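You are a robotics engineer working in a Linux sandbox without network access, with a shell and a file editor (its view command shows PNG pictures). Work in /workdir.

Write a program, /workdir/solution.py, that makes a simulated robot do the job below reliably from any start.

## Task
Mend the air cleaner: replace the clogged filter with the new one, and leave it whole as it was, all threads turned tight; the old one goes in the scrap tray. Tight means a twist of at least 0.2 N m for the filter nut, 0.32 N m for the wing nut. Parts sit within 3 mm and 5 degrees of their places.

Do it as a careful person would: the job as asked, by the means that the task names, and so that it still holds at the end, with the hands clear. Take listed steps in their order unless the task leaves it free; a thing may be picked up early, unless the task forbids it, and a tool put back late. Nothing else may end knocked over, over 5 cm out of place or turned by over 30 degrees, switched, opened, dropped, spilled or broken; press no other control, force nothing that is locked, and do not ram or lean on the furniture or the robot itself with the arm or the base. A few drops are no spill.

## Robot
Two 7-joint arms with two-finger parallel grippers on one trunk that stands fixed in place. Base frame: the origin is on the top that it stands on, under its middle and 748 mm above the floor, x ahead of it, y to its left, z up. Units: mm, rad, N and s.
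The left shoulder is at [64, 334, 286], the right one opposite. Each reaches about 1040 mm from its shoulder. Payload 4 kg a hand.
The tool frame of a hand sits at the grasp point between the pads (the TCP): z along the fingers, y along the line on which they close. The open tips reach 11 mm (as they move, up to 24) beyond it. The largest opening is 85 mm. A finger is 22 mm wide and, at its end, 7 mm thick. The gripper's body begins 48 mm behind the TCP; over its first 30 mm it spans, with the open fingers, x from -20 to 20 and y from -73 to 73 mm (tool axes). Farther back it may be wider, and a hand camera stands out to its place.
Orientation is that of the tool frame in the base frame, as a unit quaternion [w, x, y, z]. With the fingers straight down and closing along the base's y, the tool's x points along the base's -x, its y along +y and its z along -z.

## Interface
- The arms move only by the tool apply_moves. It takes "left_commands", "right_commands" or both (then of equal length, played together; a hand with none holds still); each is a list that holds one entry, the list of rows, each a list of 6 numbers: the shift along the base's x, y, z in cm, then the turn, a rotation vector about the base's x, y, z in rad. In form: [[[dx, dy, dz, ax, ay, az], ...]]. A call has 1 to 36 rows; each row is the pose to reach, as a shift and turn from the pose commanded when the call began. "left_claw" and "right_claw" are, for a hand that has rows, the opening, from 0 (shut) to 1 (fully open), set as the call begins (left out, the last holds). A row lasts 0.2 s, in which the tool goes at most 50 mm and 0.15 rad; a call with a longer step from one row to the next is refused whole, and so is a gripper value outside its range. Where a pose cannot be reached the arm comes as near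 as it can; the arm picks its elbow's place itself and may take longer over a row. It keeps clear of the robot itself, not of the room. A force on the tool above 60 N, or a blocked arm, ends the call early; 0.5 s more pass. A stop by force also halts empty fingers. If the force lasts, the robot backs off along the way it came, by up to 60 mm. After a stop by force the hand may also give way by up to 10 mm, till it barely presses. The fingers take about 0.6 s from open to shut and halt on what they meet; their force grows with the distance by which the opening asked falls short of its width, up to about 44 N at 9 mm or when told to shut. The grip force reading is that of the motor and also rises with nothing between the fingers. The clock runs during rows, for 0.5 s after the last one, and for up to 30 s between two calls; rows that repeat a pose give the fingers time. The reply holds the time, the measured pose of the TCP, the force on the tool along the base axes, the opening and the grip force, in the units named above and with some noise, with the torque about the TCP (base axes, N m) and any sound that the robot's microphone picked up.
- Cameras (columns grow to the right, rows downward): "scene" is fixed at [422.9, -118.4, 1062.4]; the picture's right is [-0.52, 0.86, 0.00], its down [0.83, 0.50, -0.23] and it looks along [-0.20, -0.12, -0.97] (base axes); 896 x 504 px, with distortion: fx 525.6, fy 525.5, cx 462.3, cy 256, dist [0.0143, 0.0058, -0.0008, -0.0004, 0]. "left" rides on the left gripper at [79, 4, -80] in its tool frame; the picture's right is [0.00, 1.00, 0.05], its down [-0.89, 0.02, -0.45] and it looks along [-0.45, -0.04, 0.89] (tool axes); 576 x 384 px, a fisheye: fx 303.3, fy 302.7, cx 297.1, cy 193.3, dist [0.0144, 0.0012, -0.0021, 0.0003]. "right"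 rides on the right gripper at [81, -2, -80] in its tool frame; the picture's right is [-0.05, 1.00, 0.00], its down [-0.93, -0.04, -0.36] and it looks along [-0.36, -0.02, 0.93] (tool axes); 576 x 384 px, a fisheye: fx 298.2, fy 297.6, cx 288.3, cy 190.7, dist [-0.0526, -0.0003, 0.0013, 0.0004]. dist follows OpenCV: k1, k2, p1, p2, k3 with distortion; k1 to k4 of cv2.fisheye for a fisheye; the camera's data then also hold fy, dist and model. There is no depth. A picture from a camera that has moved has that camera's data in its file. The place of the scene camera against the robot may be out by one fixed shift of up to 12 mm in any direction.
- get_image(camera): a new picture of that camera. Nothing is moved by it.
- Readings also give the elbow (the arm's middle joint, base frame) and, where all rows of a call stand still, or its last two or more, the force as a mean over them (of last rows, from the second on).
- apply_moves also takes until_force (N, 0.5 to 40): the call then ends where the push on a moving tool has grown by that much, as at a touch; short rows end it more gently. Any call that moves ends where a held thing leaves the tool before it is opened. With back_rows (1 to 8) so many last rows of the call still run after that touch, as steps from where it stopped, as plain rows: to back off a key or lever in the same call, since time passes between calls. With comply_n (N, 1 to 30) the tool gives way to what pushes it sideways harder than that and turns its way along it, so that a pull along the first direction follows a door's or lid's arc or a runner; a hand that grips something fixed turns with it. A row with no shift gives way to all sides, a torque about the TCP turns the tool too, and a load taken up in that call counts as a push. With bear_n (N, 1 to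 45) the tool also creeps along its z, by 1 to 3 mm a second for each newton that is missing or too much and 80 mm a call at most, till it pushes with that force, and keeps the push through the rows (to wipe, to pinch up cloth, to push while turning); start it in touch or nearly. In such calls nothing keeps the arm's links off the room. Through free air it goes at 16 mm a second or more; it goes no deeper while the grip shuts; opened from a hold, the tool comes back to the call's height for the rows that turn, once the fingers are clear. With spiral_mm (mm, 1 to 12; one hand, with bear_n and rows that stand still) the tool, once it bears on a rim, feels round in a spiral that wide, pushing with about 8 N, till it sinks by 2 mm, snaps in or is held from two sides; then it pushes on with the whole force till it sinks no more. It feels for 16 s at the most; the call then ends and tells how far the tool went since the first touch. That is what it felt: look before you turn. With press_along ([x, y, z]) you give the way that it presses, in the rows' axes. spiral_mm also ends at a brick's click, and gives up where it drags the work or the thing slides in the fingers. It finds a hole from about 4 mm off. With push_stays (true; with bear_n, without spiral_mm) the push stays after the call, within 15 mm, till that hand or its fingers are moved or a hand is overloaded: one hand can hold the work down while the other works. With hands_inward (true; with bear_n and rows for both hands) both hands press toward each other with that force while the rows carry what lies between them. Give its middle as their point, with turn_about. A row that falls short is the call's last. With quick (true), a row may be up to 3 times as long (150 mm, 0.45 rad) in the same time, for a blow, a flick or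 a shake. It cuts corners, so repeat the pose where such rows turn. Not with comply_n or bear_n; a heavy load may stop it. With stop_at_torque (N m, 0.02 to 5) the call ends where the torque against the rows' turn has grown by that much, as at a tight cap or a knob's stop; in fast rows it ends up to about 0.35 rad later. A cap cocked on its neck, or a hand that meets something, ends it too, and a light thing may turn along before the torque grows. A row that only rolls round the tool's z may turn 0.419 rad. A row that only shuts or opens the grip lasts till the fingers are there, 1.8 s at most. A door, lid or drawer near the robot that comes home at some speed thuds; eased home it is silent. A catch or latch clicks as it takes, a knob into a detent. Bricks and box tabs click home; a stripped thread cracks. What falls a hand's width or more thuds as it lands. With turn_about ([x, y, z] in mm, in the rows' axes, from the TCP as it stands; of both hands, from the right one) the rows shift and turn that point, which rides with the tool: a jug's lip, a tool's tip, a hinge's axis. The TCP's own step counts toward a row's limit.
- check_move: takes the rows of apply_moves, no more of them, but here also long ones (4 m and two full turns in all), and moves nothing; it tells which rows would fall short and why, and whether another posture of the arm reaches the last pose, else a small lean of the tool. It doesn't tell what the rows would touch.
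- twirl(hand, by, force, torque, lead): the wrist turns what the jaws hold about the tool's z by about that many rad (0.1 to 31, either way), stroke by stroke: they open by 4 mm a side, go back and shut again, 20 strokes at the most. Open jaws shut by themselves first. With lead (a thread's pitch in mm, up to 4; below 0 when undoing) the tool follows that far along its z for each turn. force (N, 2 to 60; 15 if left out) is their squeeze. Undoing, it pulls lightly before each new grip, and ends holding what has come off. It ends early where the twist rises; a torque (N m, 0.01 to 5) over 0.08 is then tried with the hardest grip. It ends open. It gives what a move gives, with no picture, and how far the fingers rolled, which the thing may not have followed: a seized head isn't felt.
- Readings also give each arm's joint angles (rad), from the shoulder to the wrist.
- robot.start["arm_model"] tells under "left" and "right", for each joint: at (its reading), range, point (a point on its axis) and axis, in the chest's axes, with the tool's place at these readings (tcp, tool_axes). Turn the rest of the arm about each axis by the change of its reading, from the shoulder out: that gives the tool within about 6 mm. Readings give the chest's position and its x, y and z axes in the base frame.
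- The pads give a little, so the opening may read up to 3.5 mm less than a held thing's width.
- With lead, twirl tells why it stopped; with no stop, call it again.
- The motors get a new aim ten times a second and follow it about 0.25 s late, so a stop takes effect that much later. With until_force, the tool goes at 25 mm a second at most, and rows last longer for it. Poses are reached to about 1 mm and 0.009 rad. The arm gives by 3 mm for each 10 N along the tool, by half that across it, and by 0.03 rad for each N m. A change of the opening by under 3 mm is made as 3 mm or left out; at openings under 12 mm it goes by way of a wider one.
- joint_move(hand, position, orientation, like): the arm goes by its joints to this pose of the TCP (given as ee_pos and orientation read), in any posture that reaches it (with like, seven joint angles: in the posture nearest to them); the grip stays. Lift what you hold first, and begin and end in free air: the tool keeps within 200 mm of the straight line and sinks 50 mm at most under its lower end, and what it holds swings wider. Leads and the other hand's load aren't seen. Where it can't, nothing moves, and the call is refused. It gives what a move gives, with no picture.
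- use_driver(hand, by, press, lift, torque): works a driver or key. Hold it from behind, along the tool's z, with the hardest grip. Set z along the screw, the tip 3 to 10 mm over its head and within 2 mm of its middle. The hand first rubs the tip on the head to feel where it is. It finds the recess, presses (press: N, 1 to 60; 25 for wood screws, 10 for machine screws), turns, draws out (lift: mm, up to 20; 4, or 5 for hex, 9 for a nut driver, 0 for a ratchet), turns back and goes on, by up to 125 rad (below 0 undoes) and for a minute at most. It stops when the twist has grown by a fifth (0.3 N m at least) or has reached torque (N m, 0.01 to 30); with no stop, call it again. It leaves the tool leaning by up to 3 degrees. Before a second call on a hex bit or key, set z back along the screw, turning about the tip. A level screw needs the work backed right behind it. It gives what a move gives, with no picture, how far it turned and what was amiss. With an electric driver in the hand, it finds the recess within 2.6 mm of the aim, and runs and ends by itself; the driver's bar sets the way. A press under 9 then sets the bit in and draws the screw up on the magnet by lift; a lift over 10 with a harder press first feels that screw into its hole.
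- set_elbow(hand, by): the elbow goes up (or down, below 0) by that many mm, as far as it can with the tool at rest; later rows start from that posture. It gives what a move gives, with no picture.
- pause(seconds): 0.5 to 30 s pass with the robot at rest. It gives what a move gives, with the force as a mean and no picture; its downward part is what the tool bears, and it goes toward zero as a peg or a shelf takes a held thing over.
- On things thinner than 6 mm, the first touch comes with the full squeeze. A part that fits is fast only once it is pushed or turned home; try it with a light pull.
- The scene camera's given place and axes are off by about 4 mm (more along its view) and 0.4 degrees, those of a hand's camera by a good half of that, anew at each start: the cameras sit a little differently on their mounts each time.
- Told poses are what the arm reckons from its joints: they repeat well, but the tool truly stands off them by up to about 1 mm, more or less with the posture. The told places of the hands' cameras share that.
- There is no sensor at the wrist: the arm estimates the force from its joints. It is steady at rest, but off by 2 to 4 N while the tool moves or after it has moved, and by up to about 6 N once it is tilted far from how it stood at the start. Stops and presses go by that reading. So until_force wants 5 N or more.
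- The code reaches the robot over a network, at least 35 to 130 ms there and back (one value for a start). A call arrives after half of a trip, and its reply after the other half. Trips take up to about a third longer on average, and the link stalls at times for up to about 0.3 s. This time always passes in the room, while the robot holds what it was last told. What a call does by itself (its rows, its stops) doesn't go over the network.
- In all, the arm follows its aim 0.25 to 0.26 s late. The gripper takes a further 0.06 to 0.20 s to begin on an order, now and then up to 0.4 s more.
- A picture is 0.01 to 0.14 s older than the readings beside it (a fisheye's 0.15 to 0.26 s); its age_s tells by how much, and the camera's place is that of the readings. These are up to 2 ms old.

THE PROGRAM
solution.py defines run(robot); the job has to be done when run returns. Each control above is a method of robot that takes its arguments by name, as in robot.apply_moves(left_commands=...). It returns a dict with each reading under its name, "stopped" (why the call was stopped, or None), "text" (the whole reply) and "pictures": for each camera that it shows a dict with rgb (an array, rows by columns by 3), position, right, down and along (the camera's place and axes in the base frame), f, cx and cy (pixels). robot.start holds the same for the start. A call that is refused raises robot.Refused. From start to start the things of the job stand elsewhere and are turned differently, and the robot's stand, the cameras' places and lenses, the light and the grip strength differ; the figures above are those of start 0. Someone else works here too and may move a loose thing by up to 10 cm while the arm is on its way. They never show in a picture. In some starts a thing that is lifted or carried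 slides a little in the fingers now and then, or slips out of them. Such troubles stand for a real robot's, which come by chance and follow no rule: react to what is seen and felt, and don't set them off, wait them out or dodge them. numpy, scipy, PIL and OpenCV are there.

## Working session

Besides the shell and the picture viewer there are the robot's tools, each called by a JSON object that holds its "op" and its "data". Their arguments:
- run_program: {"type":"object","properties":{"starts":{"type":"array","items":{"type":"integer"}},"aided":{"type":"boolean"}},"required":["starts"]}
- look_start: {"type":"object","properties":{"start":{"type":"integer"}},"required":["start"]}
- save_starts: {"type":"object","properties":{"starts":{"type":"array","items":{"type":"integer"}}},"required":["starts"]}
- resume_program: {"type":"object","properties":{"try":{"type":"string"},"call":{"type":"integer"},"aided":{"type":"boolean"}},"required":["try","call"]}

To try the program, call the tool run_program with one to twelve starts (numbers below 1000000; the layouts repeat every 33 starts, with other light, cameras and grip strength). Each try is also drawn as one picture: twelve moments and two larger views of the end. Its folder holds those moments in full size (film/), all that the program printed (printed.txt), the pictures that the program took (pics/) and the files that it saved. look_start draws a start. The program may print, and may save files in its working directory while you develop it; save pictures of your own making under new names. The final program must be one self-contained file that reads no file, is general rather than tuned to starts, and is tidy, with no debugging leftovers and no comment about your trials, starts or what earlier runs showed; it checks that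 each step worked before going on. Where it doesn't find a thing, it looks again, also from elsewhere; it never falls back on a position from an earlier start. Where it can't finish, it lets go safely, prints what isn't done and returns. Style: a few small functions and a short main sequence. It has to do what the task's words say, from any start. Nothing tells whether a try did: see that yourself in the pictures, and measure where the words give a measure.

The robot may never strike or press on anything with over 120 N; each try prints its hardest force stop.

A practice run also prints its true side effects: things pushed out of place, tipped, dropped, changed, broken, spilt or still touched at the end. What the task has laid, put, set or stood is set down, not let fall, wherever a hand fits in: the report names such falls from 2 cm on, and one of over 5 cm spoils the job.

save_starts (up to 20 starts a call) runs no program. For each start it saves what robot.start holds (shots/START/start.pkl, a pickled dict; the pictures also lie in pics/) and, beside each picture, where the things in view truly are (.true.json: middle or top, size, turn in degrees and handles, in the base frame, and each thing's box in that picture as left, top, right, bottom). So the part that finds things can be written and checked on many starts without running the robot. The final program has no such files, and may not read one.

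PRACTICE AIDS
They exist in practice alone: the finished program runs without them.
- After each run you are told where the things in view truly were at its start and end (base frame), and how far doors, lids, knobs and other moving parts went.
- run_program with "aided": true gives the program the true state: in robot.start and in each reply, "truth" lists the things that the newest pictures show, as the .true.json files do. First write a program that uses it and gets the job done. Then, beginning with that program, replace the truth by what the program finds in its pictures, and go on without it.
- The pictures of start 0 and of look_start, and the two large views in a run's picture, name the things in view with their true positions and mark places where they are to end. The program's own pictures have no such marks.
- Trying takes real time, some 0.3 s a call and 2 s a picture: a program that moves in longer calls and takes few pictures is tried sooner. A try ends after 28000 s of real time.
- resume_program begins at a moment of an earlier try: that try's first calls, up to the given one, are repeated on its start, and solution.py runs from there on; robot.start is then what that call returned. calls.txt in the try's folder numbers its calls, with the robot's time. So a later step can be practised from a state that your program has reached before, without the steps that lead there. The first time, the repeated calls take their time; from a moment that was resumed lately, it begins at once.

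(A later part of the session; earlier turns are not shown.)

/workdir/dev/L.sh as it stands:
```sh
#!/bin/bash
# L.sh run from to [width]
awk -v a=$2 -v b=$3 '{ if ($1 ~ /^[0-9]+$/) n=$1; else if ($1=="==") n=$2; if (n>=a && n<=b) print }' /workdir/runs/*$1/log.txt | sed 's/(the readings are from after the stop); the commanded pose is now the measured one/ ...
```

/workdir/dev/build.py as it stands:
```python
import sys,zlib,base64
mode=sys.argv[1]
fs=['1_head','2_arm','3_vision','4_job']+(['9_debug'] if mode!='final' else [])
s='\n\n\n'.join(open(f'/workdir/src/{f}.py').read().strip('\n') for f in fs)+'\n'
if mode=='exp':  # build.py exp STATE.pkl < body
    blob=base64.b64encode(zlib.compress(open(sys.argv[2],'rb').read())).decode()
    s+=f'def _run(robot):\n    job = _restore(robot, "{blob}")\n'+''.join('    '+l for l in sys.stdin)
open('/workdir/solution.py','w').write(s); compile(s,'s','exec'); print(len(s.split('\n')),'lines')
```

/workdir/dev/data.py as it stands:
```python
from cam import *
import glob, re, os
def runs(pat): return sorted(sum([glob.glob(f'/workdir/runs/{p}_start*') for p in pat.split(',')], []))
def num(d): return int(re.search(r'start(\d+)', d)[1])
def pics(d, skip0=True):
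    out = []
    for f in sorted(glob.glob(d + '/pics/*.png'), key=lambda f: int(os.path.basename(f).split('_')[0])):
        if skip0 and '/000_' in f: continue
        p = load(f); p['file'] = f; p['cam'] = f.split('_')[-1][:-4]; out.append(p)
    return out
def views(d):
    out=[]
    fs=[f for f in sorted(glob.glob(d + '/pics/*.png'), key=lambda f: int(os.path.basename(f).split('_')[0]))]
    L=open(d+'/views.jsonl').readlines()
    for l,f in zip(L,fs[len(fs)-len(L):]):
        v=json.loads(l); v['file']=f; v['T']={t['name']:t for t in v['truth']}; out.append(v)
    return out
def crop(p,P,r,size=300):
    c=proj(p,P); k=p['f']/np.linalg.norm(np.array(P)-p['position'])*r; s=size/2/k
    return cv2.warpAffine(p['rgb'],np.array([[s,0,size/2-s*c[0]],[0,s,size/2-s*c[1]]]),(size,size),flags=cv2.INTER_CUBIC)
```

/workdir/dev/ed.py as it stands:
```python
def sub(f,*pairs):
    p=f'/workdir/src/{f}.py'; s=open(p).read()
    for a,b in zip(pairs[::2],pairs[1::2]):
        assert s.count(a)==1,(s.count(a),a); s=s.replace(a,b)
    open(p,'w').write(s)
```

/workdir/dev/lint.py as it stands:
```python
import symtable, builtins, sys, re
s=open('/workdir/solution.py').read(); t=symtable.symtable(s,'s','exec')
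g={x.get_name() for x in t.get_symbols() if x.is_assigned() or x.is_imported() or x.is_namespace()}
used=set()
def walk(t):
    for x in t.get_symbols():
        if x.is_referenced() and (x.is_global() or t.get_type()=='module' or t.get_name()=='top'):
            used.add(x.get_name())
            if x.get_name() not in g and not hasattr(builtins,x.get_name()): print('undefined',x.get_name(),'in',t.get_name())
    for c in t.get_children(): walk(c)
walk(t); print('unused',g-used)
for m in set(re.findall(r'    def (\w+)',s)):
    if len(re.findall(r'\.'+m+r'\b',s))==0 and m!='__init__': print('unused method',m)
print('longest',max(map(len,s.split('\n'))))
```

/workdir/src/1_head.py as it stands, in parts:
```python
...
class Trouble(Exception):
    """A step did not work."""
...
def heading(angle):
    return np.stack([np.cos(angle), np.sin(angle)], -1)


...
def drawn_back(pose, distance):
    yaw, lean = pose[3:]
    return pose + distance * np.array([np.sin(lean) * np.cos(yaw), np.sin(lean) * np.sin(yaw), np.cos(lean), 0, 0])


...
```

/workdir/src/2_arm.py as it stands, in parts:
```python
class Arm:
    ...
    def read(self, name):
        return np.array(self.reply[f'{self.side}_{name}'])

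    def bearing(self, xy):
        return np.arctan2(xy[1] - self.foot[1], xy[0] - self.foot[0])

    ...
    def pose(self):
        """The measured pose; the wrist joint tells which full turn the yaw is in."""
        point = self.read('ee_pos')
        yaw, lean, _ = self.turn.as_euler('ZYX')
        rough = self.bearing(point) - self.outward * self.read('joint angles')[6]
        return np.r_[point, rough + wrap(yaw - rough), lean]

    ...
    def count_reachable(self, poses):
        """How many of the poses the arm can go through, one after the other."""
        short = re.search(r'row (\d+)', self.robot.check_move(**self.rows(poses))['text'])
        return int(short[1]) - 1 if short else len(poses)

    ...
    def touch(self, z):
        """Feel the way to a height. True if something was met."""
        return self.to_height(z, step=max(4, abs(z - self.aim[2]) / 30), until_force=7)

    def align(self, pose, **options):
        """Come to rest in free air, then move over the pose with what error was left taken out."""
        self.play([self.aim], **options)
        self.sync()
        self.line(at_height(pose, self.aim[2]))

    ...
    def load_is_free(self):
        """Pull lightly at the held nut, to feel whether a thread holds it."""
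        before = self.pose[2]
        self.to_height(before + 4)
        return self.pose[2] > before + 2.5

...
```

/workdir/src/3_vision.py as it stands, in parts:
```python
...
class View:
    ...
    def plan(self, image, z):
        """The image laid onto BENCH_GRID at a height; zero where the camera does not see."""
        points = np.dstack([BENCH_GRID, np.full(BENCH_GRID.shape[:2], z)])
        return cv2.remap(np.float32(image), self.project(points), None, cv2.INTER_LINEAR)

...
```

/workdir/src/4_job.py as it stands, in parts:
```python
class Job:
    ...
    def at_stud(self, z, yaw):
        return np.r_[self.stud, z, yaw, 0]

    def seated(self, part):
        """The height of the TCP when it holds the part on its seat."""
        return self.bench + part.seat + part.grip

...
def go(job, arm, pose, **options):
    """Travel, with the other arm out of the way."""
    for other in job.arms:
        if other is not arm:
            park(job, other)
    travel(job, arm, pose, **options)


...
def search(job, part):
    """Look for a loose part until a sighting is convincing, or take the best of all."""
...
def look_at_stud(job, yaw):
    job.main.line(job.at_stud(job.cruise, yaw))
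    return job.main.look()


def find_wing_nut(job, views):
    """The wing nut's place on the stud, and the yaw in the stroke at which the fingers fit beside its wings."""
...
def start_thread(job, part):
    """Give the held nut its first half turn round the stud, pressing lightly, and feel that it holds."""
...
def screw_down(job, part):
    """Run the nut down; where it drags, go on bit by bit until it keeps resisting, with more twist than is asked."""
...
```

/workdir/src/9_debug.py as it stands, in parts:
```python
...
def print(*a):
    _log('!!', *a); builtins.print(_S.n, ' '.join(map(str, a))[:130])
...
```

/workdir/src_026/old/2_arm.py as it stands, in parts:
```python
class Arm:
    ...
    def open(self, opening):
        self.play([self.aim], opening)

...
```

```bash
cd /workdir && dev/L.sh 030_start198 25 58 300 | grep -v 'look p' | tail -22 | cut -c1-290 | awk 'NR<9||NR>17'; echo; dev/L.sh 030_start225 26 41 330 | grep -v 'look p'; echo; dev/L.sh 030_start200 205 236 400 | grep -e travel -e '!!' -e check -e unwind -e reach; dev/L.sh 030_start200 534 560 300 | grep -e travel -e '!!' -e check -e joint_ -e reach
```

```text
41 FIT wing nut x2 0.12/0.12 at 75 -202 166 yaw=171 tilt=0 0s | err=-7.6 -14.7 14.7 yaw=-115.0 tilt=0
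41 FIT wing nut x1 0.54/0.54 at 83 -187 151 yaw=155 tilt=0 0s | err=-0.4 0.0 -0.5 yaw=-115.0 tilt=0
41 FIT wing nut x1 0.60/0.60 at 83 -186 151 yaw=157 tilt=0 0s | err=0.2 0.6 -0.5 yaw=-115.0 tilt=0
42 92 l measure_cleaner p=83.2 -187.0 209.7 y=1.18 F=0 1 -0 Tz=-0.19 w=28.3
43 92 l measure_cleaner/feel_top p=83.2 -185.9 197.8 y=1.17 F=1 0 -1 Tz=-0.14 w=28.3
44 95 l measure_cleaner/feel_top/touch p=83.4 -186.9 162.5 y=1.17 F=1 2 1 Tz=0.16 w=28.3 TOUCH
45 96 l measure_cleaner/feel_top p=83.3 -186.1 192.7 y=1.17 F=-0 1 -2 Tz=-0.04 w=28.3
45 FIT wing nut x1 0.56/0.56 at 83 -187 150 yaw=155 tilt=0 0s | err=-0.2 -0.4 -1.4 yaw=-115.0 tilt=0
55 114 l put_aside/take_off/grasp p=82.6 -187.0 165.6 y=1.14 F=-0 0 0 Tz=-0.03 w=18.5
56 116 l put_aside/take_off/unscrew p=82.8 -187.1 165.8 y=1.90 F=1 -0 1 Tz=0.01 w=18.5
57 116 l take_off/unscrew/load_is_free p=82.8 -187.1 165.8 y=1.90 F=1 -2 -7 Tz=0.02 w=18.5
58 121 l take_off/unscrew/regrasp p=83.0 -186.5 166.4 y=-0.97 F=0 0 -1 Tz=-0.09 w=56.4 q=1.0 0.9 -1.1 1.4 0.8 1.3 -1.2 left hand out of reach, approached as far as the arm can: row 11 (row 11: the arm would meet the other arm; short by 0.0 mm and 0.227 rad)
!! put_aside: the left arm stopped: out of reach

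27 49 r measure_cleaner/travel p=73.7 168.5 210.8 y=-0.00 F=1 -0 -2 Tz=-0.16 w=85.1 q=1.5 0.5 -0.0 1.5 0.0 1.1 -1.6
28 check measure_cleaner/find_stroke/count_reachable right hand would fall short: row 22.. (row 22: the arm would meet the robot's body; short by 0.0 mm and 0.122 rad; another posture of the arm reaches 
29 check measure_cleaner/find_stroke/count_reachable right hand would fall short: row 22.. (row 22: the arm would meet the robot's body; short by 0.0 mm and 0.105 rad; another posture of the arm reaches 
30 check measure_cleaner/find_stroke/count_reachable right hand would fall short: row 22.. (row 22: the arm would meet the robot's body; short by 0.0 mm and 0.087 rad; another posture of the arm reaches 
34 54 r measure_cleaner/look_at_stud p=74.1 168.2 211.2 y=3.00 F=0 0 -0 Tz=-0.02 w=85.1
37 60 r measure_cleaner/look_at_stud p=73.7 168.4 211.0 y=-0.14 F=1 -0 -2 Tz=0.07 w=85.1
39 FIT wing nut x2 0.14/0.28 at 75 170 130 yaw=10 tilt=0 0s | err=2.8 -1.8 -17.7 yaw=-60.0 tilt=0
39 FIT wing nut x2 0.19/0.38 at 68 174 133 yaw=43 tilt=0 0s | err=-4.4 2.0 -14.6 yaw=-60.0 tilt=0
39 FIT wing nut x2 0.21/0.43 at 66 173 136 yaw=41 tilt=0 0s | err=-5.6 1.4 -11.6 yaw=-60.0 tilt=0
39 FIT wing nut x2 0.25/0.37 at 67 173 139 yaw=30 tilt=0 0s | err=-4.8 1.0 -8.5 yaw=-60.0 tilt=0
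39 FIT wing nut x2 0.37/0.48 at 75 172 143 yaw=31 tilt=0 0s | err=3.0 -0.2 -5.5 yaw=-60.0 tilt=0
39 FIT wing nut x2 0.33/0.45 at 74 171 146 yaw=31 tilt=0 0s | err=1.8 -0.8 -2.5 yaw=-60.0 tilt=0
39 FIT wing nut x2 0.53/0.65 at 72 172 149 yaw=31 tilt=0 0s | err=0.2 -0.4 0.6 yaw=-60.0 tilt=0
39 FIT wing nut x2 0.32/0.45 at 72 172 152 yaw=35 tilt=0 0s | err=-0.2 -0.2 3.6 yaw=-60.0 tilt=0
39 FIT wing nut x2 0.24/0.39 at 70 170 155 yaw=31 tilt=0 0s | err=-2.4 -1.6 6.7 yaw=-60.0 tilt=0
39 FIT wing nut x2 0.18/0.30 at 67 172 158 yaw=31 tilt=0 0s | err=-4.6 -0.2 9.7 yaw=-60.0 tilt=0
39 FIT wing nut x2 0.14/0.23 at 66 172 161 yaw=43 tilt=0 0s | err=-6.2 -0.4 12.7 yaw=-60.0 tilt=0
39 FIT wing nut x2 0.12/0.21 at 64 172 164 yaw=31 tilt=0 0s | err=-7.8 0.0 15.8 yaw=-60.0 tilt=0
39 FIT wing nut x2 0.09/0.17 at 68 165 167 yaw=172 tilt=0 0s | err=-4.0 -6.6 18.8 yaw=-60.0 tilt=0
39 FIT wing nut x2 0.09/0.14 at 61 172 170 yaw=86 tilt=0 0s | err=-11.1 -0.2 21.9 yaw=-60.0 tilt=0
39 FIT wing nut x2 0.09/0.15 at 73 165 173 yaw=71 tilt=0 0s | err=0.8 -7.0 24.9 yaw=-60.0 tilt=0
39 FIT wing nut x1 0.60/0.65 at 72 171 149 yaw=32 tilt=0 0s | err=0.4 -0.6 0.6 yaw=-60.0 tilt=0
39 FIT wing nut x1 0.51/0.62 at 72 172 149 yaw=31 tilt=0 0s | err=0.0 0.2 0.6 yaw=-60.0 tilt=0
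40 69 r measure_cleaner p=72.5 170.9 208.8 y=1.38 F=-1 0 -2 Tz=0.01 w=27.7 q=1.3 0.6 -0.4 1.5 0.2 1.2 -0.3 right hand out of reach, approached as far as the arm can: row 15 (row 15: the arm would meet the other arm; short by 0.0 mm and 0.07 rad)
!! measure_cleaner: the right arm stopped: out of reach

207 378 r look_round/overlook/travel p=330.3 204.7 241.9 y=0.00 F=-0 -1 0 Tz=0.01 w=85.1 q=0.9 0.8 -0.4 0.9 0.3 1.5 -1.2
211 380 r look_round/overlook/travel p=297.7 220.4 242.8 y=0.01 F=0 -1 0 Tz=0.01 w=85.1 q=1.0 0.8 -0.4 0.9 0.3 1.5 -1.3
215 386 r pick/approach/travel p=232.4 183.0 104.0 y=1.25 F=-0 -1 1 Tz=0.11 w=85.1 q=0.9 0.8 -0.6 1.4 0.5 1.1 -0.4
223 395 r stow/set_down/travel p=240.2 90.0 86.2 y=1.17 F=-0 1 1 Tz=0.10 w=52.2 q=0.8 0.7 -0.6 1.8 0.5 0.8 -0.5
230 408 r approach/park/travel p=199.8 -700.1 399.8 y=-1.20 F=-1 1 -0 Tz=0.12 w=85.1 q=-0.9 0.2 0.4 1.4 -0.1 1.6 0.1
232 416 l pick/approach/travel p=269.1 116.4 202.7 y=-0.84 F=0 1 -0 Tz=0.17 w=84.7 q=2.8 -0.5 1.6 2.1 0.5 1.0 -0.6
233 418 l pick/approach/travel p=239.1 89.6 128.5 y=-0.93 F=1 -1 1 Tz=0.32 w=84.7 q=3.1 -0.8 1.6 2.3 1.0 1.1 -1.1 left hand out of reach, approached as far as the arm can: row 6 (row 6: joint 1 at its end (1 is at the shoulder); short by 4.0 mm and 0.0 rad)
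!! put_on: the left arm stopped: out of reach
234 check approach/ left hand would fall short: row 34.. (row 34: joint 1 at its end (1 is at the shoulder); short by 23.0 mm and 0.0 rad; another posture of the arm reac
235 check approach/ left hand would fall short: row 34.. (row 34: joint 1 at its end (1 is at the shoulder); short by 23.0 mm and 0.0 rad; another posture of the arm reac
236 check approach/ left hand would fall short: row 34.. (row 34: joint 1 at its end (1 is at the shoulder); short by 23.0 mm and 0.0 rad; another posture of the arm reac
535 441 l approach/park/travel p=200.2 700.4 400.2 y=1.20 F=1 -1 1 Tz=0.20 w=84.7 q=1.0 -0.7 1.4 1.4 0.7 1.9 -0.7
537 449 r pick/approach/travel p=259.7 -100.9 202.7 y=1.96 l=-0.15 F=1 -1 0 Tz=0.08 w=85.1 q=0.2 0.1 -0.6 2.1 -0.1 0.8 1.3
538 453 r pick/approach/travel p=241.8 89.2 104.9 y=2.97 l=-0.20 F=0 -1 1 Tz=0.18 w=85.1 q=0.6 0.8 -0.7 1.7 0.4 0.9 1.6
546 465 r stow/set_down/travel p=284.1 57.6 86.0 y=1.05 l=-0.20 F=-0 0 -0 Tz=-0.04 w=52.9 q=1.0 0.5 0.0 2.0 0.0 0.4 0.0
553 477 r approach/park/travel p=199.9 -699.6 399.8 y=-1.20 F=0 0 -0 Tz=0.12 w=85.1 q=-0.3 0.3 1.3 1.4 -0.3 1.7 0.4
555 486 l pick/approach/travel p=358.7 386.5 255.6 y=-1.08 l=0.20 F=-1 0 1 Tz=0.20 w=85.1 q=2.0 -0.3 1.8 2.0 0.5 1.3 0.7
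556 490 l pick/approach/travel p=282.9 94.4 203.3 y=-1.08 l=0.19 F=-1 1 2 Tz=0.18 w=84.7 q=3.1 -0.8 1.6 1.9 0.7 1.5 -0.6 left hand out of reach, approached as far as the arm can: row 17 (row 17: joint 1 at its end (1 is at the shoulder); short by 15.0 mm and 0.0 rad)
!! put_on: the left arm stopped: out of reach
558 495 l withdraw/park/travel p=201.1 699.3 400.2 y=1.20 F=-0 1 -0 Tz=0.15 w=84.7 q=1.0 -0.7 1.4 1.4 0.7 1.9 -0.7
!! Not done: put on the new filter
!! Not done: put on the filter nut
!! Not done: put on the filter cover
!! Not done: put on the wing nut
```

```bash
cd /workdir && dev/L.sh 030_start221 260 560 170 | grep -e FIT -e approach/travel -e '!!' | awk 'NR<9||NR>76'; dev/L.sh 030_start199 245 275 170 | grep -e FIT -e grasp
```

```text
264 498 r pick/approach/travel p=406.4 13.6 240.0 y=2.59 F=-0 -1 1 Tz=-0.09 w=85.3 q=0.1 0.8 -1.3 1.4 0.8 1.5 1.2
266 FIT filter nut x1 0.58/1.27 at 404 15 4 yaw=0 tilt=180 0s | err=-0.5 0.2 0.4 yaw=-110.0 tilt=0
270 514 l pick/approach/travel p=330.1 471.7 344.9 y=-1.74 l=0.60 F=-0 1 -0 Tz=0.01 w=85.3 q=0.9 -0.2 0.7 2.0 0.7 1.4 1.3
271 522 l pick/approach/travel p=402.9 6.9 66.7 y=-1.74 l=0.60 F=-1 -0 -1 Tz=0.10 w=85.3 q=1.2 1.0 0.4 1.3 0.1 1.3 0.8
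273 FIT filter nut x1 0.00/0.00 at 404 15 4 yaw=0 tilt=180 0s | err=-39.5 -68.8 0.4 yaw=-111.0 tilt=0
281 FIT filter nut x2 0.81/1.36 at 444 85 4 yaw=0 tilt=0 0s | err=-0.2 1.4 0.4 yaw=-111.0 tilt=0
285 544 r pick/approach/travel p=387.2 -99.0 211.4 y=-0.73 F=1 -1 -1 Tz=0.12 w=85.3 q=-0.1 0.5 -1.0 1.8 0.5 1.1 -1.8
286 547 r pick/approach/travel p=443.7 85.7 340.5 y=-0.58 F=1 -1 1 Tz=0.14 w=85.3 q=0.5 0.8 -0.9 0.8 0.6 1.8 -1.7
521 FIT filter nut x2 0.78/1.37 at 444 85 4 yaw=0 tilt=0 0s | err=-0.1 0.7 0.4 yaw=-111.0 tilt=0
525 1023 r pick/approach/travel p=387.9 -96.9 213.4 y=-0.88 F=2 -1 2 Tz=0.06 w=85.3 q=0.5 0.3 -0.2 1.8 0.1 1.0 -1.6
526 1026 r pick/approach/travel p=444.0 84.4 341.7 y=-0.78 F=1 -0 -0 Tz=0.06 w=85.3 q=0.8 0.7 -0.2 0.8 0.1 1.7 -1.7
528 FIT filter nut x1 0.72/1.41 at 445 84 4 yaw=0 tilt=180 0s | err=0.9 0.4 0.4 yaw=-111.0 tilt=0
532 1042 l pick/approach/travel p=442.3 75.5 345.1 y=-1.77 l=0.60 F=-1 -1 -1 Tz=0.09 w=85.3 q=1.0 0.6 0.3 1.1 0.3 1.8 1.0
534 FIT filter nut x1 0.00/0.00 at 445 84 4 yaw=0 tilt=180 0s | err=0.9 0.4 0.4 yaw=-111.0 tilt=0
542 FIT filter nut x2 0.77/1.35 at 444 85 4 yaw=0 tilt=0 0s | err=-0.2 1.2 0.4 yaw=-111.0 tilt=0
546 1065 r pick/approach/travel p=386.2 -99.9 212.5 y=0.05 F=-1 -2 -1 Tz=0.11 w=85.3 q=0.5 0.3 -0.1 1.8 0.0 1.0 -0.6
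547 1068 r pick/approach/travel p=443.9 84.8 302.5 y=0.42 F=1 -1 -0 Tz=0.08 w=85.3 q=0.7 0.7 -0.2 1.0 0.1 1.5 -0.5
549 FIT filter nut x1 0.82/1.40 at 445 85 4 yaw=0 tilt=0 0s | err=1.2 0.8 0.4 yaw=-111.0 tilt=0
555 1084 r pick/approach/travel p=445.2 85.6 320.6 y=0.62 F=1 -1 0 Tz=0.06 w=85.3 q=0.7 0.7 -0.2 0.9 0.1 1.6 -0.3
557 FIT filter nut x1 0.82/1.40 at 445 85 4 yaw=0 tilt=0 0s | err=0.9 1.4 0.4 yaw=-111.0 tilt=0
257 FIT filter nut x1 0.84/1.36 at 239 -239 3 yaw=0 tilt=0 0s | err=-1.4 0.6 1.1 yaw=-52.0 tilt=0
261 480 l put_on/pick/grasp p=238.9 -240.1 21.2 y=-0.66 F=-0 -3 2 Tz=0.03 w=0.0
262 481 l pick/grasp/release p=238.9 -240.1 21.2 y=-0.66 F=0 -3 2 Tz=0.04 w=56.1
263 482 l pick/grasp/release p=239.2 -239.8 67.2 y=-0.66 F=-2 -1 -2 Tz=0.08 w=56.1
267 FIT filter nut x1 0.00/0.00 at 239 -239 3 yaw=0 tilt=0 0s | err=46.6 68.6 1.1 yaw=-49.0 tilt=0
275 FIT filter nut x2 0.71/1.34 at 192 -308 3 yaw=0 tilt=180 1s | err=-0.2 -0.2 1.1 yaw=-49.0 tilt=0
```

```bash
cd /workdir/dev && python - <<'E'
from ed import sub
sub('4_job',
'''    """The half turn over the stud, or as much of it as there is, that strains the arm least."""
    arm, heights = job.main, (job.seated(job.nut), job.seated(job.wing_nut), job.cruise)
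    low, high = (way * min(arm.count_reachable([job.at_stud(z, way * k) for k in range(34)]) - 2 for z in heights)
                 for way in (-0.1, 0.1))
    length = min(np.pi, high - low)
    if length < 2.2:
        raise Trouble('the hand has no room to turn the nuts')
    slack = min(0.2, (high - low - length) / 2)
    first = np.clip(arm.bearing(job.stud) - length / 2, low + slack, high - length - slack)
    return first, first + length
''','''    """Find the half turn over the stud, or as much of it as there is room for, that strains the arm least."""
    low, high = roll_limit(job, -0.1), roll_limit(job, 0.1)
    length = min(np.pi, high - low)
    if length < 1.6:
        raise Trouble('the hand has no room to turn the nuts')
    slack = min(0.2, (high - low - length) / 2)
    first = np.clip(job.main.bearing(job.stud) - length / 2, low + slack, high - length - slack)
    job.stroke = first, first + length
    return job.stroke
''',
'''def find_stroke(job):
''','''def roll_limit(job, step):
    """How far the hand over the stud can roll one way, with room to spare between its camera and the robot."""
    yaws = step * np.arange(34)
    places = job.stud + (7 + job.failures) * heading(yaws)
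    counts = [job.main.count_reachable([np.r_[xy, z, yaw, 0] for xy, yaw in zip(places, yaws)])
              for z in (job.seated(job.nut), job.seated(job.wing_nut), job.cruise)]
    return step * (min(counts) - 1.5)


def find_stroke(job):
''',
'''    job.stroke = find_stroke(job)
    views = [look_at_stud(job, yaw) for yaw in job.stroke[::-1]]
''','''    views = [look_at_stud(job, yaw) for yaw in find_stroke(job)]
''',
'''    """Find the hand's stroke over the stud, the stud's place from both sides, and the cleaner's size by touch."""
''','''    """Find the stud's place by looking from both sides, and the cleaner's size by touch."""
''',
'''    arm, yaw = job.main, job.stroke[0] if part.tight else np.mean(job.stroke)
    go(job, arm, job.at_stud(job.cruise, yaw))
    if part.winged:
        _, yaw = find_wing_nut(job, [look_at_stud(job, yaw)])
''','''    arm = job.main
    go(job, arm, job.at_stud(job.cruise, 0))
    yaw = find_stroke(job)[0] if part.tight else 0
    if part.winged:
        _, yaw = find_wing_nut(job, [look_at_stud(job, 0)])
''',
'''    pose = job.at_stud(seated, job.stroke[1] if part.tight else np.mean(job.stroke))
    go(job, arm, pose)
    arm.align(pose)
''','''    go(job, arm, job.at_stud(seated, 0))
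    arm.align(job.at_stud(seated, find_stroke(job)[1] if part.tight else 0))
''',
'''    if arm.load_is_free():
        raise Trouble(f'the {part.name} did not catch the thread')
''','''    if arm.load_is_free():
        part.on_stud = False
        raise Trouble(f'the {part.name} did not catch the thread')
''',
'''    if part.tight:
        start_thread(job, part)
    part.on_stud = True
    if part.tight:
        screw_down(job, part)
''','''    part.on_stud = True
    if part.tight:
        start_thread(job, part)
        screw_down(job, part)
''',
'''    go(job, plan.arm, plan.pose, hover=45, opening=85)
''','''    go(job, plan.arm, plan.pose, hover=HOVER, opening=85)
    if plan.arm.touch(plan.pose[2] + HOVER):
        plan.arm.barred.append(plan.pose)
        raise Trouble(f'something is in the way to the {part.name}')
''')
sub('1_head',"LYING = np.pi / 2\n","HOVER = 45.0                    # how far from a part the hand stands to look at it\nLYING = np.pi / 2\n")
sub('2_arm',"drawn_back(self.aim, 45)","drawn_back(self.aim, HOVER)","abs(joints[2]) > 1.6","abs(joints[2]) > 1")
sub('3_vision',"np.pi: part.faint - 0.02}","np.pi: part.faint * (len(views) == 1) - 0.02}",
"# the share of its edges that hardly show when it is upside down","# the share of its edges that a close look misses when it is upside down")
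E
cd ..; grep -h 'joint_move' runs/030*/log.txt runs/026*/log.txt | sed "s/.*'like'//" | head -30; grep -h 'park/travel' runs/030*/log.txt | sed 's/.* \([lr]\) .*q=/\1 /' | sort -k3 -n | awk 'NR%3==0'
```

```text
: [-0.9, 0.02, 0, 1.6, 0, 1.5, 0]} 329.1 [-0.599, 0.005, 0.304, 1.621, 0.002, 1.515, 0.003] [259.4, 580.3, 380.0] None
: [-0.9, 0.02, 0, 1.6, 0, 1.5, 0]} 31.3 [-0.639, 0.005, 0.272, 1.62, -0.003, 1.515, 0.007] [259.0, -580.6, 380.2] None
: [-0.9, 0.02, 0, 1.6, 0, 1.5, 0]} 369.4 [-0.649, 0.009, 0.255, 1.616, 0.0, 1.518, 0.002] [258.8, 580.4, 380.2] None
: [-0.9, 0.02, 0, 1.6, 0, 1.5, 0]} 427.7 [-0.735, 0.007, 0.171, 1.62, -0.002, 1.513, 0.002] [259.1, 580.4, 379.4] None
: [-0.9, 0.02, 0, 1.6, 0, 1.5, 0]} 560.9 [-0.682, 0.009, 0.225, 1.616, -0.002, 1.517, 0.01] [259.0, 581.0, 380.1] None
: [-0.9, 0.02, 0, 1.6, 0, 1.5, 0]} 733.3 [-0.644, 0.009, 0.264, 1.614, -0.003, 1.52, 0.009] [259.3, 580.5, 380.3] None
: [-0.9, 0.02, 0, 1.6, 0, 1.5, 0]} 877.8 [-0.635, 0.007, 0.272, 1.618, -0.002, 1.517, 0.009] [259.0, 580.7, 380.3] None
: [-0.9, 0.02, 0, 1.6, 0, 1.5, 0]} 1117.6 [-0.632, 0.009, 0.278, 1.618, -0.003, 1.517, 0.009] [259.2, 580.9, 379.9] None
: [-0.9, 0.02, 0, 1.6, 0, 1.5, 0]} 534.5 [-0.696, 0.007, 0.209, 1.618, 0.0, 1.517, 0.005] [258.7, 580.2, 380.1] None
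: [-0.9, 0.02, 0, 1.6, 0, 1.5, 0]} 531.2 [-0.663, 0.007, 0.248, 1.62, -0.003, 1.515, 0.012] [258.7, 581.1, 380.0] None
: [-0.9, 0.02, 0, 1.6, 0, 1.5, 0]} 400.3 [-0.67, 0.007, 0.234, 1.618, 0.002, 1.515, 0.007] [259.2, 580.8, 380.1] None
: [-0.9, 0.02, 0, 1.6, 0, 1.5, 0]} 274.2 [-0.419, 0.003, 0.492, 1.623, -0.003, 1.517, 0.016] [259.2, 580.8, 379.8] None
: [0.9, 0.02, 0, 1.6, 0, 1.5, 0]} 690.3 [1.021, 0.009, 0.124, 1.614, 0.002, 1.515, 0.003] [259.2, 79.3, 380.4] None
r 1.0 -0.7 1.4 1.4 0.7 1.9 -0.7
l 0.9 -0.5 1.5 1.5 0.5 1.7 -0.5
l 1.0 -0.5 1.6 1.4 0.5 1.7 -0.5
l 1.0 -0.4 1.7 1.4 0.4 1.7 -0.4
l 1.0 -0.4 1.8 1.4 0.4 1.7 -0.3
l 1.0 -0.4 1.8 1.4 0.4 1.7 -0.4
r 1.0 -0.4 1.9 1.4 0.4 1.7 -0.3
16 check park/travel/count_reachable left hand would fall short: row 26.. (row 26: joint 1 at its end (1 is at the shoulder); short by 4.0 mm and 0.0 rad; another posture of the arm reach
l -0.5 0.2 0.9 1.4 -0.2 1.6 0.2
l -0.5 0.2 1.0 1.4 -0.2 1.6 0.2
l -0.6 0.2 0.8 1.4 -0.2 1.6 0.2
l -0.7 0.2 0.7 1.4 -0.1 1.6 0.2
l -1.0 0.2 0.2 1.3 -0.0 1.6 0.1
r -0.5 0.2 0.9 1.4 -0.2 1.6 0.2
r -0.5 0.2 0.9 1.4 -0.2 1.6 0.2
r -0.6 0.2 0.8 1.4 -0.1 1.6 0.2
r -0.6 0.2 0.8 1.4 -0.2 1.6 0.2
r -0.6 0.2 0.8 1.4 -0.2 1.6 0.2
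r -0.7 0.2 0.7 1.4 -0.1 1.6 0.2
r -0.8 0.2 0.5 1.4 -0.1 1.6 0.1
r -0.8 0.2 0.5 1.4 -0.1 1.6 0.1
r -0.8 0.2 0.5 1.4 -0.1 1.6 0.1
r -0.8 0.2 0.6 1.4 -0.1 1.6 0.1
r -1.0 0.2 0.2 1.3 -0.0 1.6 0.1
r -1.2 0.2 0.0 1.3 -0.0 1.6 0.0
r -1.5 0.2 -0.4 1.3 0.1 1.6 -0.1
l -0.4 0.3 1.1 1.4 -0.2 1.6 0.3
l -0.4 0.3 1.2 1.4 -0.3 1.7 0.3
l -0.4 0.3 1.2 1.4 -0.3 1.7 0.4
l -0.4 0.3 1.3 1.4 -0.3 1.7 0.4
l -0.5 0.3 1.0 1.4 -0.2 1.6 0.3
r -0.3 0.3 1.3 1.4 -0.3 1.7 0.4
r -0.3 0.3 1.3 1.4 -0.3 1.7 0.4
r -0.4 0.3 1.2 1.4 -0.3 1.7 0.3
r -0.4 0.3 1.2 1.4 -0.3 1.7 0.3
r -0.4 0.3 1.2 1.4 -0.3 1.7 0.4
l -0.3 0.4 1.3 1.4 -0.3 1.7 0.4
l -2.0 0.7 -1.7 1.3 0.7 1.8 -0.7
```

```bash
cd /workdir && python dev/build.py final && python dev/lint.py; python dev/build.py debug; grep -n "HOVER\|roll_limit" solution.py | head
```

```text
1124 lines
unused {'run'}
longest 120
1188 lines
29:HOVER = 45.0                    # how far from a part the hand stands to look at it
264:        self.line(drawn_back(self.aim, HOVER))
842:def roll_limit(job, step):
853:    low, high = roll_limit(job, -0.1), roll_limit(job, 0.1)
930:    go(job, plan.arm, plan.pose, hover=HOVER, opening=85)
931:    if plan.arm.touch(plan.pose[2] + HOVER):
```

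{"op": "run_program", "data": {"starts": [231,233,254,258,238,240,243,244,246,247,249,250], "aided": true}}

```text
start 231: the program ran to its end; ended at 972 s after 481 calls; force stops 0; side effects: none; picture: runs/031_start231/film.png
truly, at the start (base frame, mm): new filter middle [157.0, -571.0, 23.0], turned 0.0 degrees; filter cover middle [83.0, -187.0, 90.0], turned 83.0 degrees; wing nut middle [83.0, -187.0, 151.0], turned -115.0 degrees; cleaner scrap top [175.0, 66.0, -4.0], turned 66.0 degrees
truly, at the end (base frame, mm): filter cover middle [82.0, -188.0, 90.0], turned 80.0 degrees; wing nut middle [83.0, -187.0, 149.0], turned -134.0 degrees; clogged filter middle [173.0, 67.0, 27.0], turned 37.0 degrees; cleaner scrap top [175.0, 66.0, -4.0], turned 66.0 degrees
END cpu 36

start 233: the program ran to its end; ended at 822 s after 418 calls; force stops 0; side effects: none; picture: runs/031_start233/film.png
truly, at the start (base frame, mm): new filter middle [289.0, 252.0, 27.0], turned -98.0 degrees; filter cover middle [151.0, -49.0, 89.0], turned -95.0 degrees; wing nut middle [151.0, -49.0, 145.0], turned -162.0 degrees; cleaner scrap top [205.0, -298.0, 2.0], turned -77.0 degrees; leaflet middle [465.0, -34.0, 137.0], turned -82.0 degrees; scrap tray middle [205.0, -298.0, 15.0], turned -77.0 degrees
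truly, at the end (base frame, mm): filter cover middle [151.0, -49.0, 89.0], turned -95.0 degrees; wing nut middle [151.0, -49.0, 143.0], turned -18.0 degrees; clogged filter middle [205.0, -300.0, 31.0], turned -172.0 degrees; cleaner scrap top [205.0, -298.0, 2.0], turned -77.0 degrees
END cpu 28

start 254: the program ran to its end; ended at 919 s after 470 calls; force stops 0; side effects: none; picture: runs/031_start254/film.png
truly, at the start (base frame, mm): new filter middle [78.0, 553.0, 27.0], turned -137.0 degrees; filter cover middle [96.0, 189.0, 94.0], turned -85.0 degrees; wing nut middle [96.0, 189.0, 152.0], turned -85.0 degrees; cleaner scrap top [254.0, -70.0, 1.0], turned -65.0 degrees; scrap tray middle [254.0, -70.0, 15.0], turned -65.0 degrees; leaflet middle [371.0, 324.0, 130.0], turned -68.0 degrees
truly, at the end (base frame, mm): new filter middle [95.0, 190.0, 76.0], turned 17.0 degrees; filter cover middle [96.0, 190.0, 94.0], turned -85.0 degrees; filter nut middle [96.0, 189.0, 115.0], turned 53.0 degrees; wing nut middle [96.0, 189.0, 152.0], turned -1.0 degrees; clogged filter middle [252.0, -69.0, 31.0], turned -32.0 degrees; cleaner scrap top [254.0, -70.0, 1.0], turned -65.0 degrees
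END cpu 34

start 258: the program ran to its end; ended at 950 s after 449 calls; force stops 0; side effects: none; picture: runs/031_start258/film.png
truly, at the start (base frame, mm): new filter middle [185.0, 484.0, 29.0], turned -9.0 degrees; filter cover middle [72.0, 172.0, 92.0], turned -89.0 degrees; wing nut middle [72.0, 172.0, 148.0], turned -60.0 degrees; cleaner scrap top [12.0, -152.0, 3.0], turned -73.0 degrees; leaflet middle [333.0, 177.0, 130.0], turned -92.0 degrees
truly, at the end (base frame, mm): new filter middle [72.0, 172.0, 75.0], turned 166.0 degrees; filter cover middle [72.0, 173.0, 92.0], turned -89.0 degrees; wing nut middle [72.0, 172.0, 147.0], turned -37.0 degrees; clogged filter middle [11.0, -152.0, 32.0], turned -97.0 degrees; cleaner scrap top [12.0, -152.0, 3.0], turned -73.0 degrees
END cpu 35

start 238: the program ran to its end; ended at 828 s after 426 calls; force stops 0; side effects: none; picture: runs/031_start238/film.png
truly, at the start (base frame, mm): new filter middle [260.0, 57.0, 23.0], turned 34.0 degrees; filter cover middle [139.0, 106.0, 86.0], turned -95.0 degrees; wing nut middle [139.0, 106.0, 141.0], turned 8.0 degrees; cleaner scrap top [242.0, -79.0, -2.0], turned -95.0 degrees; leaflet middle [477.0, 154.0, 125.0], turned -97.0 degrees; scrap tray middle [242.0, -79.0, 12.0], turned -95.0 degrees
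truly, at the end (base frame, mm): new filter middle [138.0, 106.0, 70.0], turned -29.0 degrees; filter cover middle [139.0, 107.0, 86.0], turned -96.0 degrees; wing nut middle [139.0, 106.0, 141.0], turned -25.0 degrees; clogged filter middle [239.0, -77.0, 27.0], turned -44.0 degrees; cleaner scrap top [242.0, -78.0, -2.0], turned -95.0 degrees
END cpu 27

start 240: the program ran to its end; ended at 982 s after 490 calls; force stops 0; side effects: none; picture: runs/031_start240/film.png
truly, at the start (base frame, mm): new filter middle [308.0, -555.0, 22.0], turned 14.0 degrees; filter cover middle [208.0, -257.0, 82.0], turned 85.0 degrees; wing nut middle [208.0, -257.0, 136.0], turned 85.0 degrees; cleaner scrap top [152.0, 67.0, -2.0], turned 86.0 degrees
truly, at the end (base frame, mm): filter cover middle [208.0, -258.0, 82.0], turned 85.0 degrees; wing nut middle [208.0, -257.0, 136.0], turned 142.0 degrees; clogged filter middle [150.0, 67.0, 26.0], turned 49.0 degrees; cleaner scrap top [152.0, 67.0, -2.0], turned 86.0 degrees
END cpu 32

start 243: the program ran to its end; ended at 999 s after 532 calls; force stops 0; side effects: none; picture: runs/031_start243/film.png
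truly, at the start (base frame, mm): new filter middle [271.0, -296.0, 19.0], turned -105.0 degrees; filter cover middle [175.0, -137.0, 79.0], turned 95.0 degrees; wing nut middle [175.0, -137.0, 135.0], turned 76.0 degrees; cleaner scrap top [160.0, 86.0, -5.0], turned 94.0 degrees
truly, at the end (base frame, mm): filter cover middle [175.0, -137.0, 79.0], turned 83.0 degrees; wing nut middle [175.0, -137.0, 133.0], turned 168.0 degrees; clogged filter middle [158.0, 87.0, 23.0], turned 64.0 degrees; cleaner scrap top [160.0, 86.0, -5.0], turned 94.0 degrees
402 put_on: the filter cover could not be picked up
END cpu 48

start 244: the program ran to its end; ended at 918 s after 461 calls; force stops 0; side effects: none; picture: runs/031_start244/film.png
truly, at the start (base frame, mm): new filter middle [160.0, -202.0, 25.0], turned 81.0 degrees; filter cover middle [165.0, 140.0, 89.0], turned 86.0 degrees; wing nut middle [165.0, 140.0, 145.0], turned 122.0 degrees; cleaner scrap top [262.0, 389.0, 1.0], turned 61.0 degrees; scrap tray middle [262.0, 389.0, 15.0], turned 61.0 degrees
truly, at the end (base frame, mm): new filter middle [166.0, 140.0, 72.0], turned 45.0 degrees; filter cover middle [165.0, 140.0, 89.0], turned 86.0 degrees; filter nut middle [165.0, 140.0, 109.0], turned -71.0 degrees; wing nut middle [165.0, 140.0, 144.0], turned -168.0 degrees; clogged filter middle [259.0, 391.0, 30.0], turned -154.0 degrees
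END cpu 33

start 246: the program ran to its end; ended at 926 s after 481 calls; force stops 0; side effects: none; picture: runs/031_start246/film.png
truly, at the start (base frame, mm): new filter middle [104.0, 94.0, 26.0], turned 52.0 degrees; filter cover middle [152.0, -53.0, 90.0], turned -86.0 degrees; wing nut middle [152.0, -53.0, 146.0], turned 64.0 degrees; cleaner scrap top [307.0, -319.0, 1.0], turned -102.0 degrees; leaflet middle [464.0, 48.0, 139.0], turned -84.0 degrees; scrap tray middle [307.0, -319.0, 15.0], turned -102.0 degrees
truly, at the end (base frame, mm): filter cover middle [153.0, -54.0, 90.0], turned -86.0 degrees; wing nut middle [152.0, -53.0, 145.0], turned 51.0 degrees; clogged filter middle [306.0, -321.0, 30.0], turned -76.0 degrees; cleaner scrap top [307.0, -320.0, 1.0], turned -102.0 degrees
END cpu 32

start 247: the program ran to its end; ended at 933 s after 495 calls; force stops 0; side effects: none; picture: runs/031_start247/film.png
truly, at the start (base frame, mm): new filter middle [202.0, 10.0, 29.0], turned 179.0 degrees; filter cover middle [205.0, 305.0, 99.0], turned 96.0 degrees; wing nut middle [205.0, 305.0, 160.0], turned 3.0 degrees; cleaner scrap top [158.0, 614.0, 1.0], turned 124.0 degrees
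truly, at the end (base frame, mm): new filter middle [206.0, 305.0, 80.0], turned 111.0 degrees; filter cover middle [206.0, 305.0, 99.0], turned 96.0 degrees; filter nut middle [205.0, 305.0, 121.0], turned 91.0 degrees; wing nut middle [205.0, 305.0, 160.0], turned -166.0 degrees; clogged filter middle [157.0, 615.0, 33.0], turned -83.0 degrees; cleaner scrap top [158.0, 614.0, 1.0], turned 124.0 degrees; scrap tray middle [158.0, 614.0, 15.0], turned 124.0 degrees
END cpu 36

start 249: the program ran to its end; ended at 895 s after 468 calls; force stops 0; side effects: none; picture: runs/031_start249/film.png
truly, at the start (base frame, mm): new filter middle [281.0, 163.0, 22.0], turned -4.0 degrees; filter cover middle [209.0, 301.0, 89.0], turned 86.0 degrees; wing nut middle [209.0, 301.0, 149.0], turned 86.0 degrees; cleaner scrap top [166.0, 581.0, -5.0], turned 100.0 degrees; scrap tray middle [166.0, 581.0, 9.0], turned 100.0 degrees
truly, at the end (base frame, mm): new filter middle [210.0, 301.0, 72.0], turned -73.0 degrees; filter cover middle [209.0, 303.0, 89.0], turned 83.0 degrees; filter nut middle [209.0, 301.0, 111.0], turned 73.0 degrees; wing nut middle [209.0, 301.0, 149.0], turned 44.0 degrees; clogged filter middle [166.0, 581.0, 26.0], turned -72.0 degrees; scrap tray middle [166.0, 582.0, 9.0], turned 100.0 degrees
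293 put_on: the filter nut slipped out of the hand
END cpu 35

start 250: the program ran to its end; ended at 881 s after 448 calls; force stops 0; side effects: none; picture: runs/031_start250/film.png
truly, at the start (base frame, mm): new filter middle [225.0, 194.0, 22.0], turned -36.0 degrees; filter cover middle [156.0, -65.0, 85.0], turned -89.0 degrees; wing nut middle [156.0, -65.0, 142.0], turned -97.0 degrees; cleaner scrap top [206.0, -307.0, -2.0], turned -90.0 degrees; leaflet middle [429.0, -94.0, 135.0], turned -83.0 degrees; scrap tray middle [206.0, -307.0, 11.0], turned -90.0 degrees
truly, at the end (base frame, mm): filter cover middle [156.0, -65.0, 85.0], turned -80.0 degrees; wing nut middle [156.0, -65.0, 140.0], turned -124.0 degrees; clogged filter middle [206.0, -309.0, 26.0], turned -162.0 degrees; cleaner scrap top [206.0, -308.0, -2.0], turned -90.0 degrees
END cpu 30
```

```bash
cd /workdir && dev/L.sh 031_start243 335 415 170 | grep -e FIT -e approach/travel -e '!!' | awk 'NR<9||NR>23'; cat > dev/audit.py <<'E'
from data import *
import sys
for d in runs(sys.argv[1]):
    V=views(d); first={}; last={}
    for v in V:
        for n,t in v['T'].items(): first.setdefault(n,t); last[n]=t
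    moved={n:(np.array(last[n]['centre'])-first[n]['centre']).tolist() for n in first if 'centre' in first[n] and 'filter' not in n and 'nut' not in n and np.abs(np.array(last[n]['centre'])-first[n]['centre']).max()>1.5}
    L=open(d+'/log.txt').read().split('\n'); seqs=[]; cur=[]
    for l in L:
        if re.search(r'/screw_down p=',l): cur.append(float(re.search(r'Tz=(\S+)',l)[1]))
        elif 'screw_down/regrasp/grasp' in l: cur.append('|')
        elif 'put_on/release' in l and cur: seqs.append(' '.join(map(str,cur[-7:]))); cur=[]
    F=max(np.linalg.norm(list(map(float,m.split()))) for m in re.findall(r'F=(\S+ \S+ \S+)','\n'.join(L)))
    print(d[-8:],moved,f'F{F:.0f}',' ## '.join(seqs))
E
cd dev; python audit.py 030,031; cat ../runs/031_start250/*.txt | tail -5 | cut -c1-200; ls ../runs/031_start250 | grep -v state
```

```text
344 644 l pick/approach/travel p=286.9 100.7 96.9 y=0.09 F=1 -2 0 Tz=0.00 w=85.3 q=1.3 0.4 0.7 2.2 -0.5 0.6 -0.4
347 FIT filter cover x1 0.45/0.78 at 317 103 34 yaw=0 tilt=0 1s | err=1.8 -0.8 -0.7 yaw=53.0 tilt=0
349 651 l pick/approach/travel p=317.1 102.7 126.9 y=-0.71 F=1 -2 1 Tz=0.05 w=85.3 q=1.2 0.4 0.6 2.1 -0.3 0.7 0.3
352 FIT filter cover x1 0.59/0.87 at 324 102 29 yaw=185 tilt=90 1s | err=8.6 -2.4 -6.4 yaw=53.0 tilt=0
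354 657 l pick/approach/travel p=287.9 97.9 97.4 y=0.09 F=0 -3 1 Tz=0.08 w=85.3 q=1.3 0.4 0.7 2.2 -0.5 0.6 -0.4
357 FIT filter cover x1 0.47/0.81 at 316 104 34 yaw=0 tilt=0 0s | err=1.0 -0.4 -0.7 yaw=53.0 tilt=0
359 664 l pick/approach/travel p=316.2 103.1 127.5 y=-0.72 F=1 -2 0 Tz=-0.05 w=85.3 q=1.2 0.4 0.6 2.1 -0.3 0.7 0.3
362 FIT filter cover x1 0.60/0.89 at 323 102 29 yaw=184 tilt=90 1s | err=8.1 -1.8 -6.4 yaw=53.0 tilt=0
402 FIT filter cover x1 0.61/0.90 at 323 104 29 yaw=184 tilt=90 1s | err=7.6 0.2 -6.4 yaw=53.0 tilt=0
!! put_on: the filter cover could not be picked up
405 723 r approach/travel/unwind p=199.8 -698.7 400.3 y=-1.20 F=1 -0 -1 Tz=-0.11 w=85.3
408 737 r pick/approach/travel p=284.1 39.6 192.6 y=-0.01 F=-0 -0 -1 Tz=0.00 w=85.3 q=0.6 0.5 -0.6 1.7 0.3 1.0 -1.3
409 740 r pick/approach/travel p=285.8 100.0 96.7 y=0.08 F=-0 0 -1 Tz=-0.08 w=85.3 q=0.8 0.7 -0.5 1.6 0.4 0.9 -1.4
412 FIT filter cover x1 0.46/0.92 at 316 103 34 yaw=0 tilt=0 1s | err=0.7 -0.6 -0.7 yaw=53.0 tilt=0
415 751 l approach/travel/unwind p=200.0 699.1 400.0 y=1.20 F=2 -2 -2 Tz=-0.09 w=85.3
start198 {} F10 
start199 {} F11 0.12 -0.13 0.32 0.18 0.07 0.19 0.4 ## 0.3 | -0.37 0.43 0.59 0.76 0.86
start200 {} F15 
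start201 {} F15 0.16 0.13 0.55 0.38 0.2 0.14 0.6 ## 0.14 -0.02 0.33 0.55 0.74 0.9 1.0
start202 {} F11 | -0.11 | -0.25 0.72 0.76 0.87 ## | -0.05 0.23 0.53 0.62 0.61 0.89
start204 {} F13 -0.15 | -0.26 0.07 0.66 0.76 0.66 ## 0.69 0.57 0.33 0.23 0.18 0.16 0.66
start208 {} F13 | -0.71 0.59 0.73 0.54 0.46 0.42 ## 0.07 0.32 | 0.39 0.69 0.72 0.86
start212 {} F11 | 0.12 | -0.59 -0.03 0.78 0.99 ## | -0.42 0.07 0.13 0.54 0.71 0.75
start220 {} F10 -0.02 | -0.53 0.58 0.77 0.59 0.42 ## 0.27 0.36 0.24 0.47 0.7 0.8 0.58
start221 {'leaflet': [6.0, 5.0, 0.0]} F11 | 0.17 | -0.49 0.95 1.03 0.89 ## | -0.29 0.29 0.68 0.57 0.85 1.07
start225 {} F12 | -0.03 | -0.31 0.82 0.41 0.87 ## | -0.08 0.48 0.35 0.67 0.82 0.79
start228 {} F14 | -0.09 | -0.63 0.45 0.59 0.89 ## -0.28 | -0.56 0.25 0.31 0.35 0.54
start231 {} F11 | 0.16 0.54 0.82 0.34 | 0.72 ## | -0.25 0.39 0.44 0.58 0.81 0.77
start233 {} F16 | -0.28 0.34 0.74 0.46 0.43 0.35 ## -0.44 0.44 0.44 0.53 0.68 0.6 0.83
start238 {} F10 | -0.61 0.66 0.56 0.48 0.24 0.4 ## -0.1 | -0.27 0.56 0.49 0.53 0.93
start240 {} F10 -0.11 0.47 0.12 0.44 0.57 0.75 0.75 ## 0.49 0.62 0.34 -0.05 0.14 0.66 0.89
start243 {} F13 0.16 0.16 0.5 0.29 0.25 -0.02 0.42 ## 0.22 0.12 -0.02 0.56 0.6 0.55 0.88
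start244 {} F12 | 0.0 | -0.37 0.67 0.71 0.69 ## | -0.29 0.26 0.54 0.73 0.6 0.74
start246 {} F14 -0.04 | -0.39 0.66 0.51 0.72 0.57 ## 0.22 0.41 0.41 0.42 0.49 0.56 0.86
start247 {} F12 -0.16 0.46 0.08 0.12 0.06 0.12 0.38 ## | -0.29 0.26 0.35 0.43 0.79 0.74
start249 {} F9 0.05 | -0.12 0.76 | 0.9 0.87 ## 0.24 0.43 0.5 0.68 0.73 0.96 0.96
start250 {} F12 0.2 0.18 0.21 0.33 0.6 0.6 0.79 ## | -0.17 0.57 0.56 0.73 0.62 0.49
start254 {} F9 -0.29 0.18 0.77 | 0.45 0.67 0.88 ## | -0.46 0.39 0.56 0.69 0.68 1.04
start258 {} F11 -0.26 0.39 0.34 0.33 0.68 0.62 1.16 ## 0.17 | -0.16 0.63 0.76 0.61 0.99
445 874 l put_on/feel_top/touch p=155.5 -65.4 173.7 y=-0.82 F=-1 0 1 Tz=0.12 w=14.3 TOUCH
446 875 l put_on/feel_top p=155.3 -64.8 203.7 y=-0.82 F=0 -1 -1 Tz=-0.08 w=14.3
== 446 withdraw bench=-6.4 scale=0.965 stud=155.7 -65.0 -2.90 0.24
448 881 l withdraw/park/travel p=199.7 699.8 399.5 y=1.20 F=1 -1 0 Tz=0.07 w=14.3 q=1.3 -0.2 2.4 1.4 0.1 1.6 -0.1
END cpu 30
calls.txt
film
film.png
log.txt
pics
printed.txt
solution.py
views.jsonl
```

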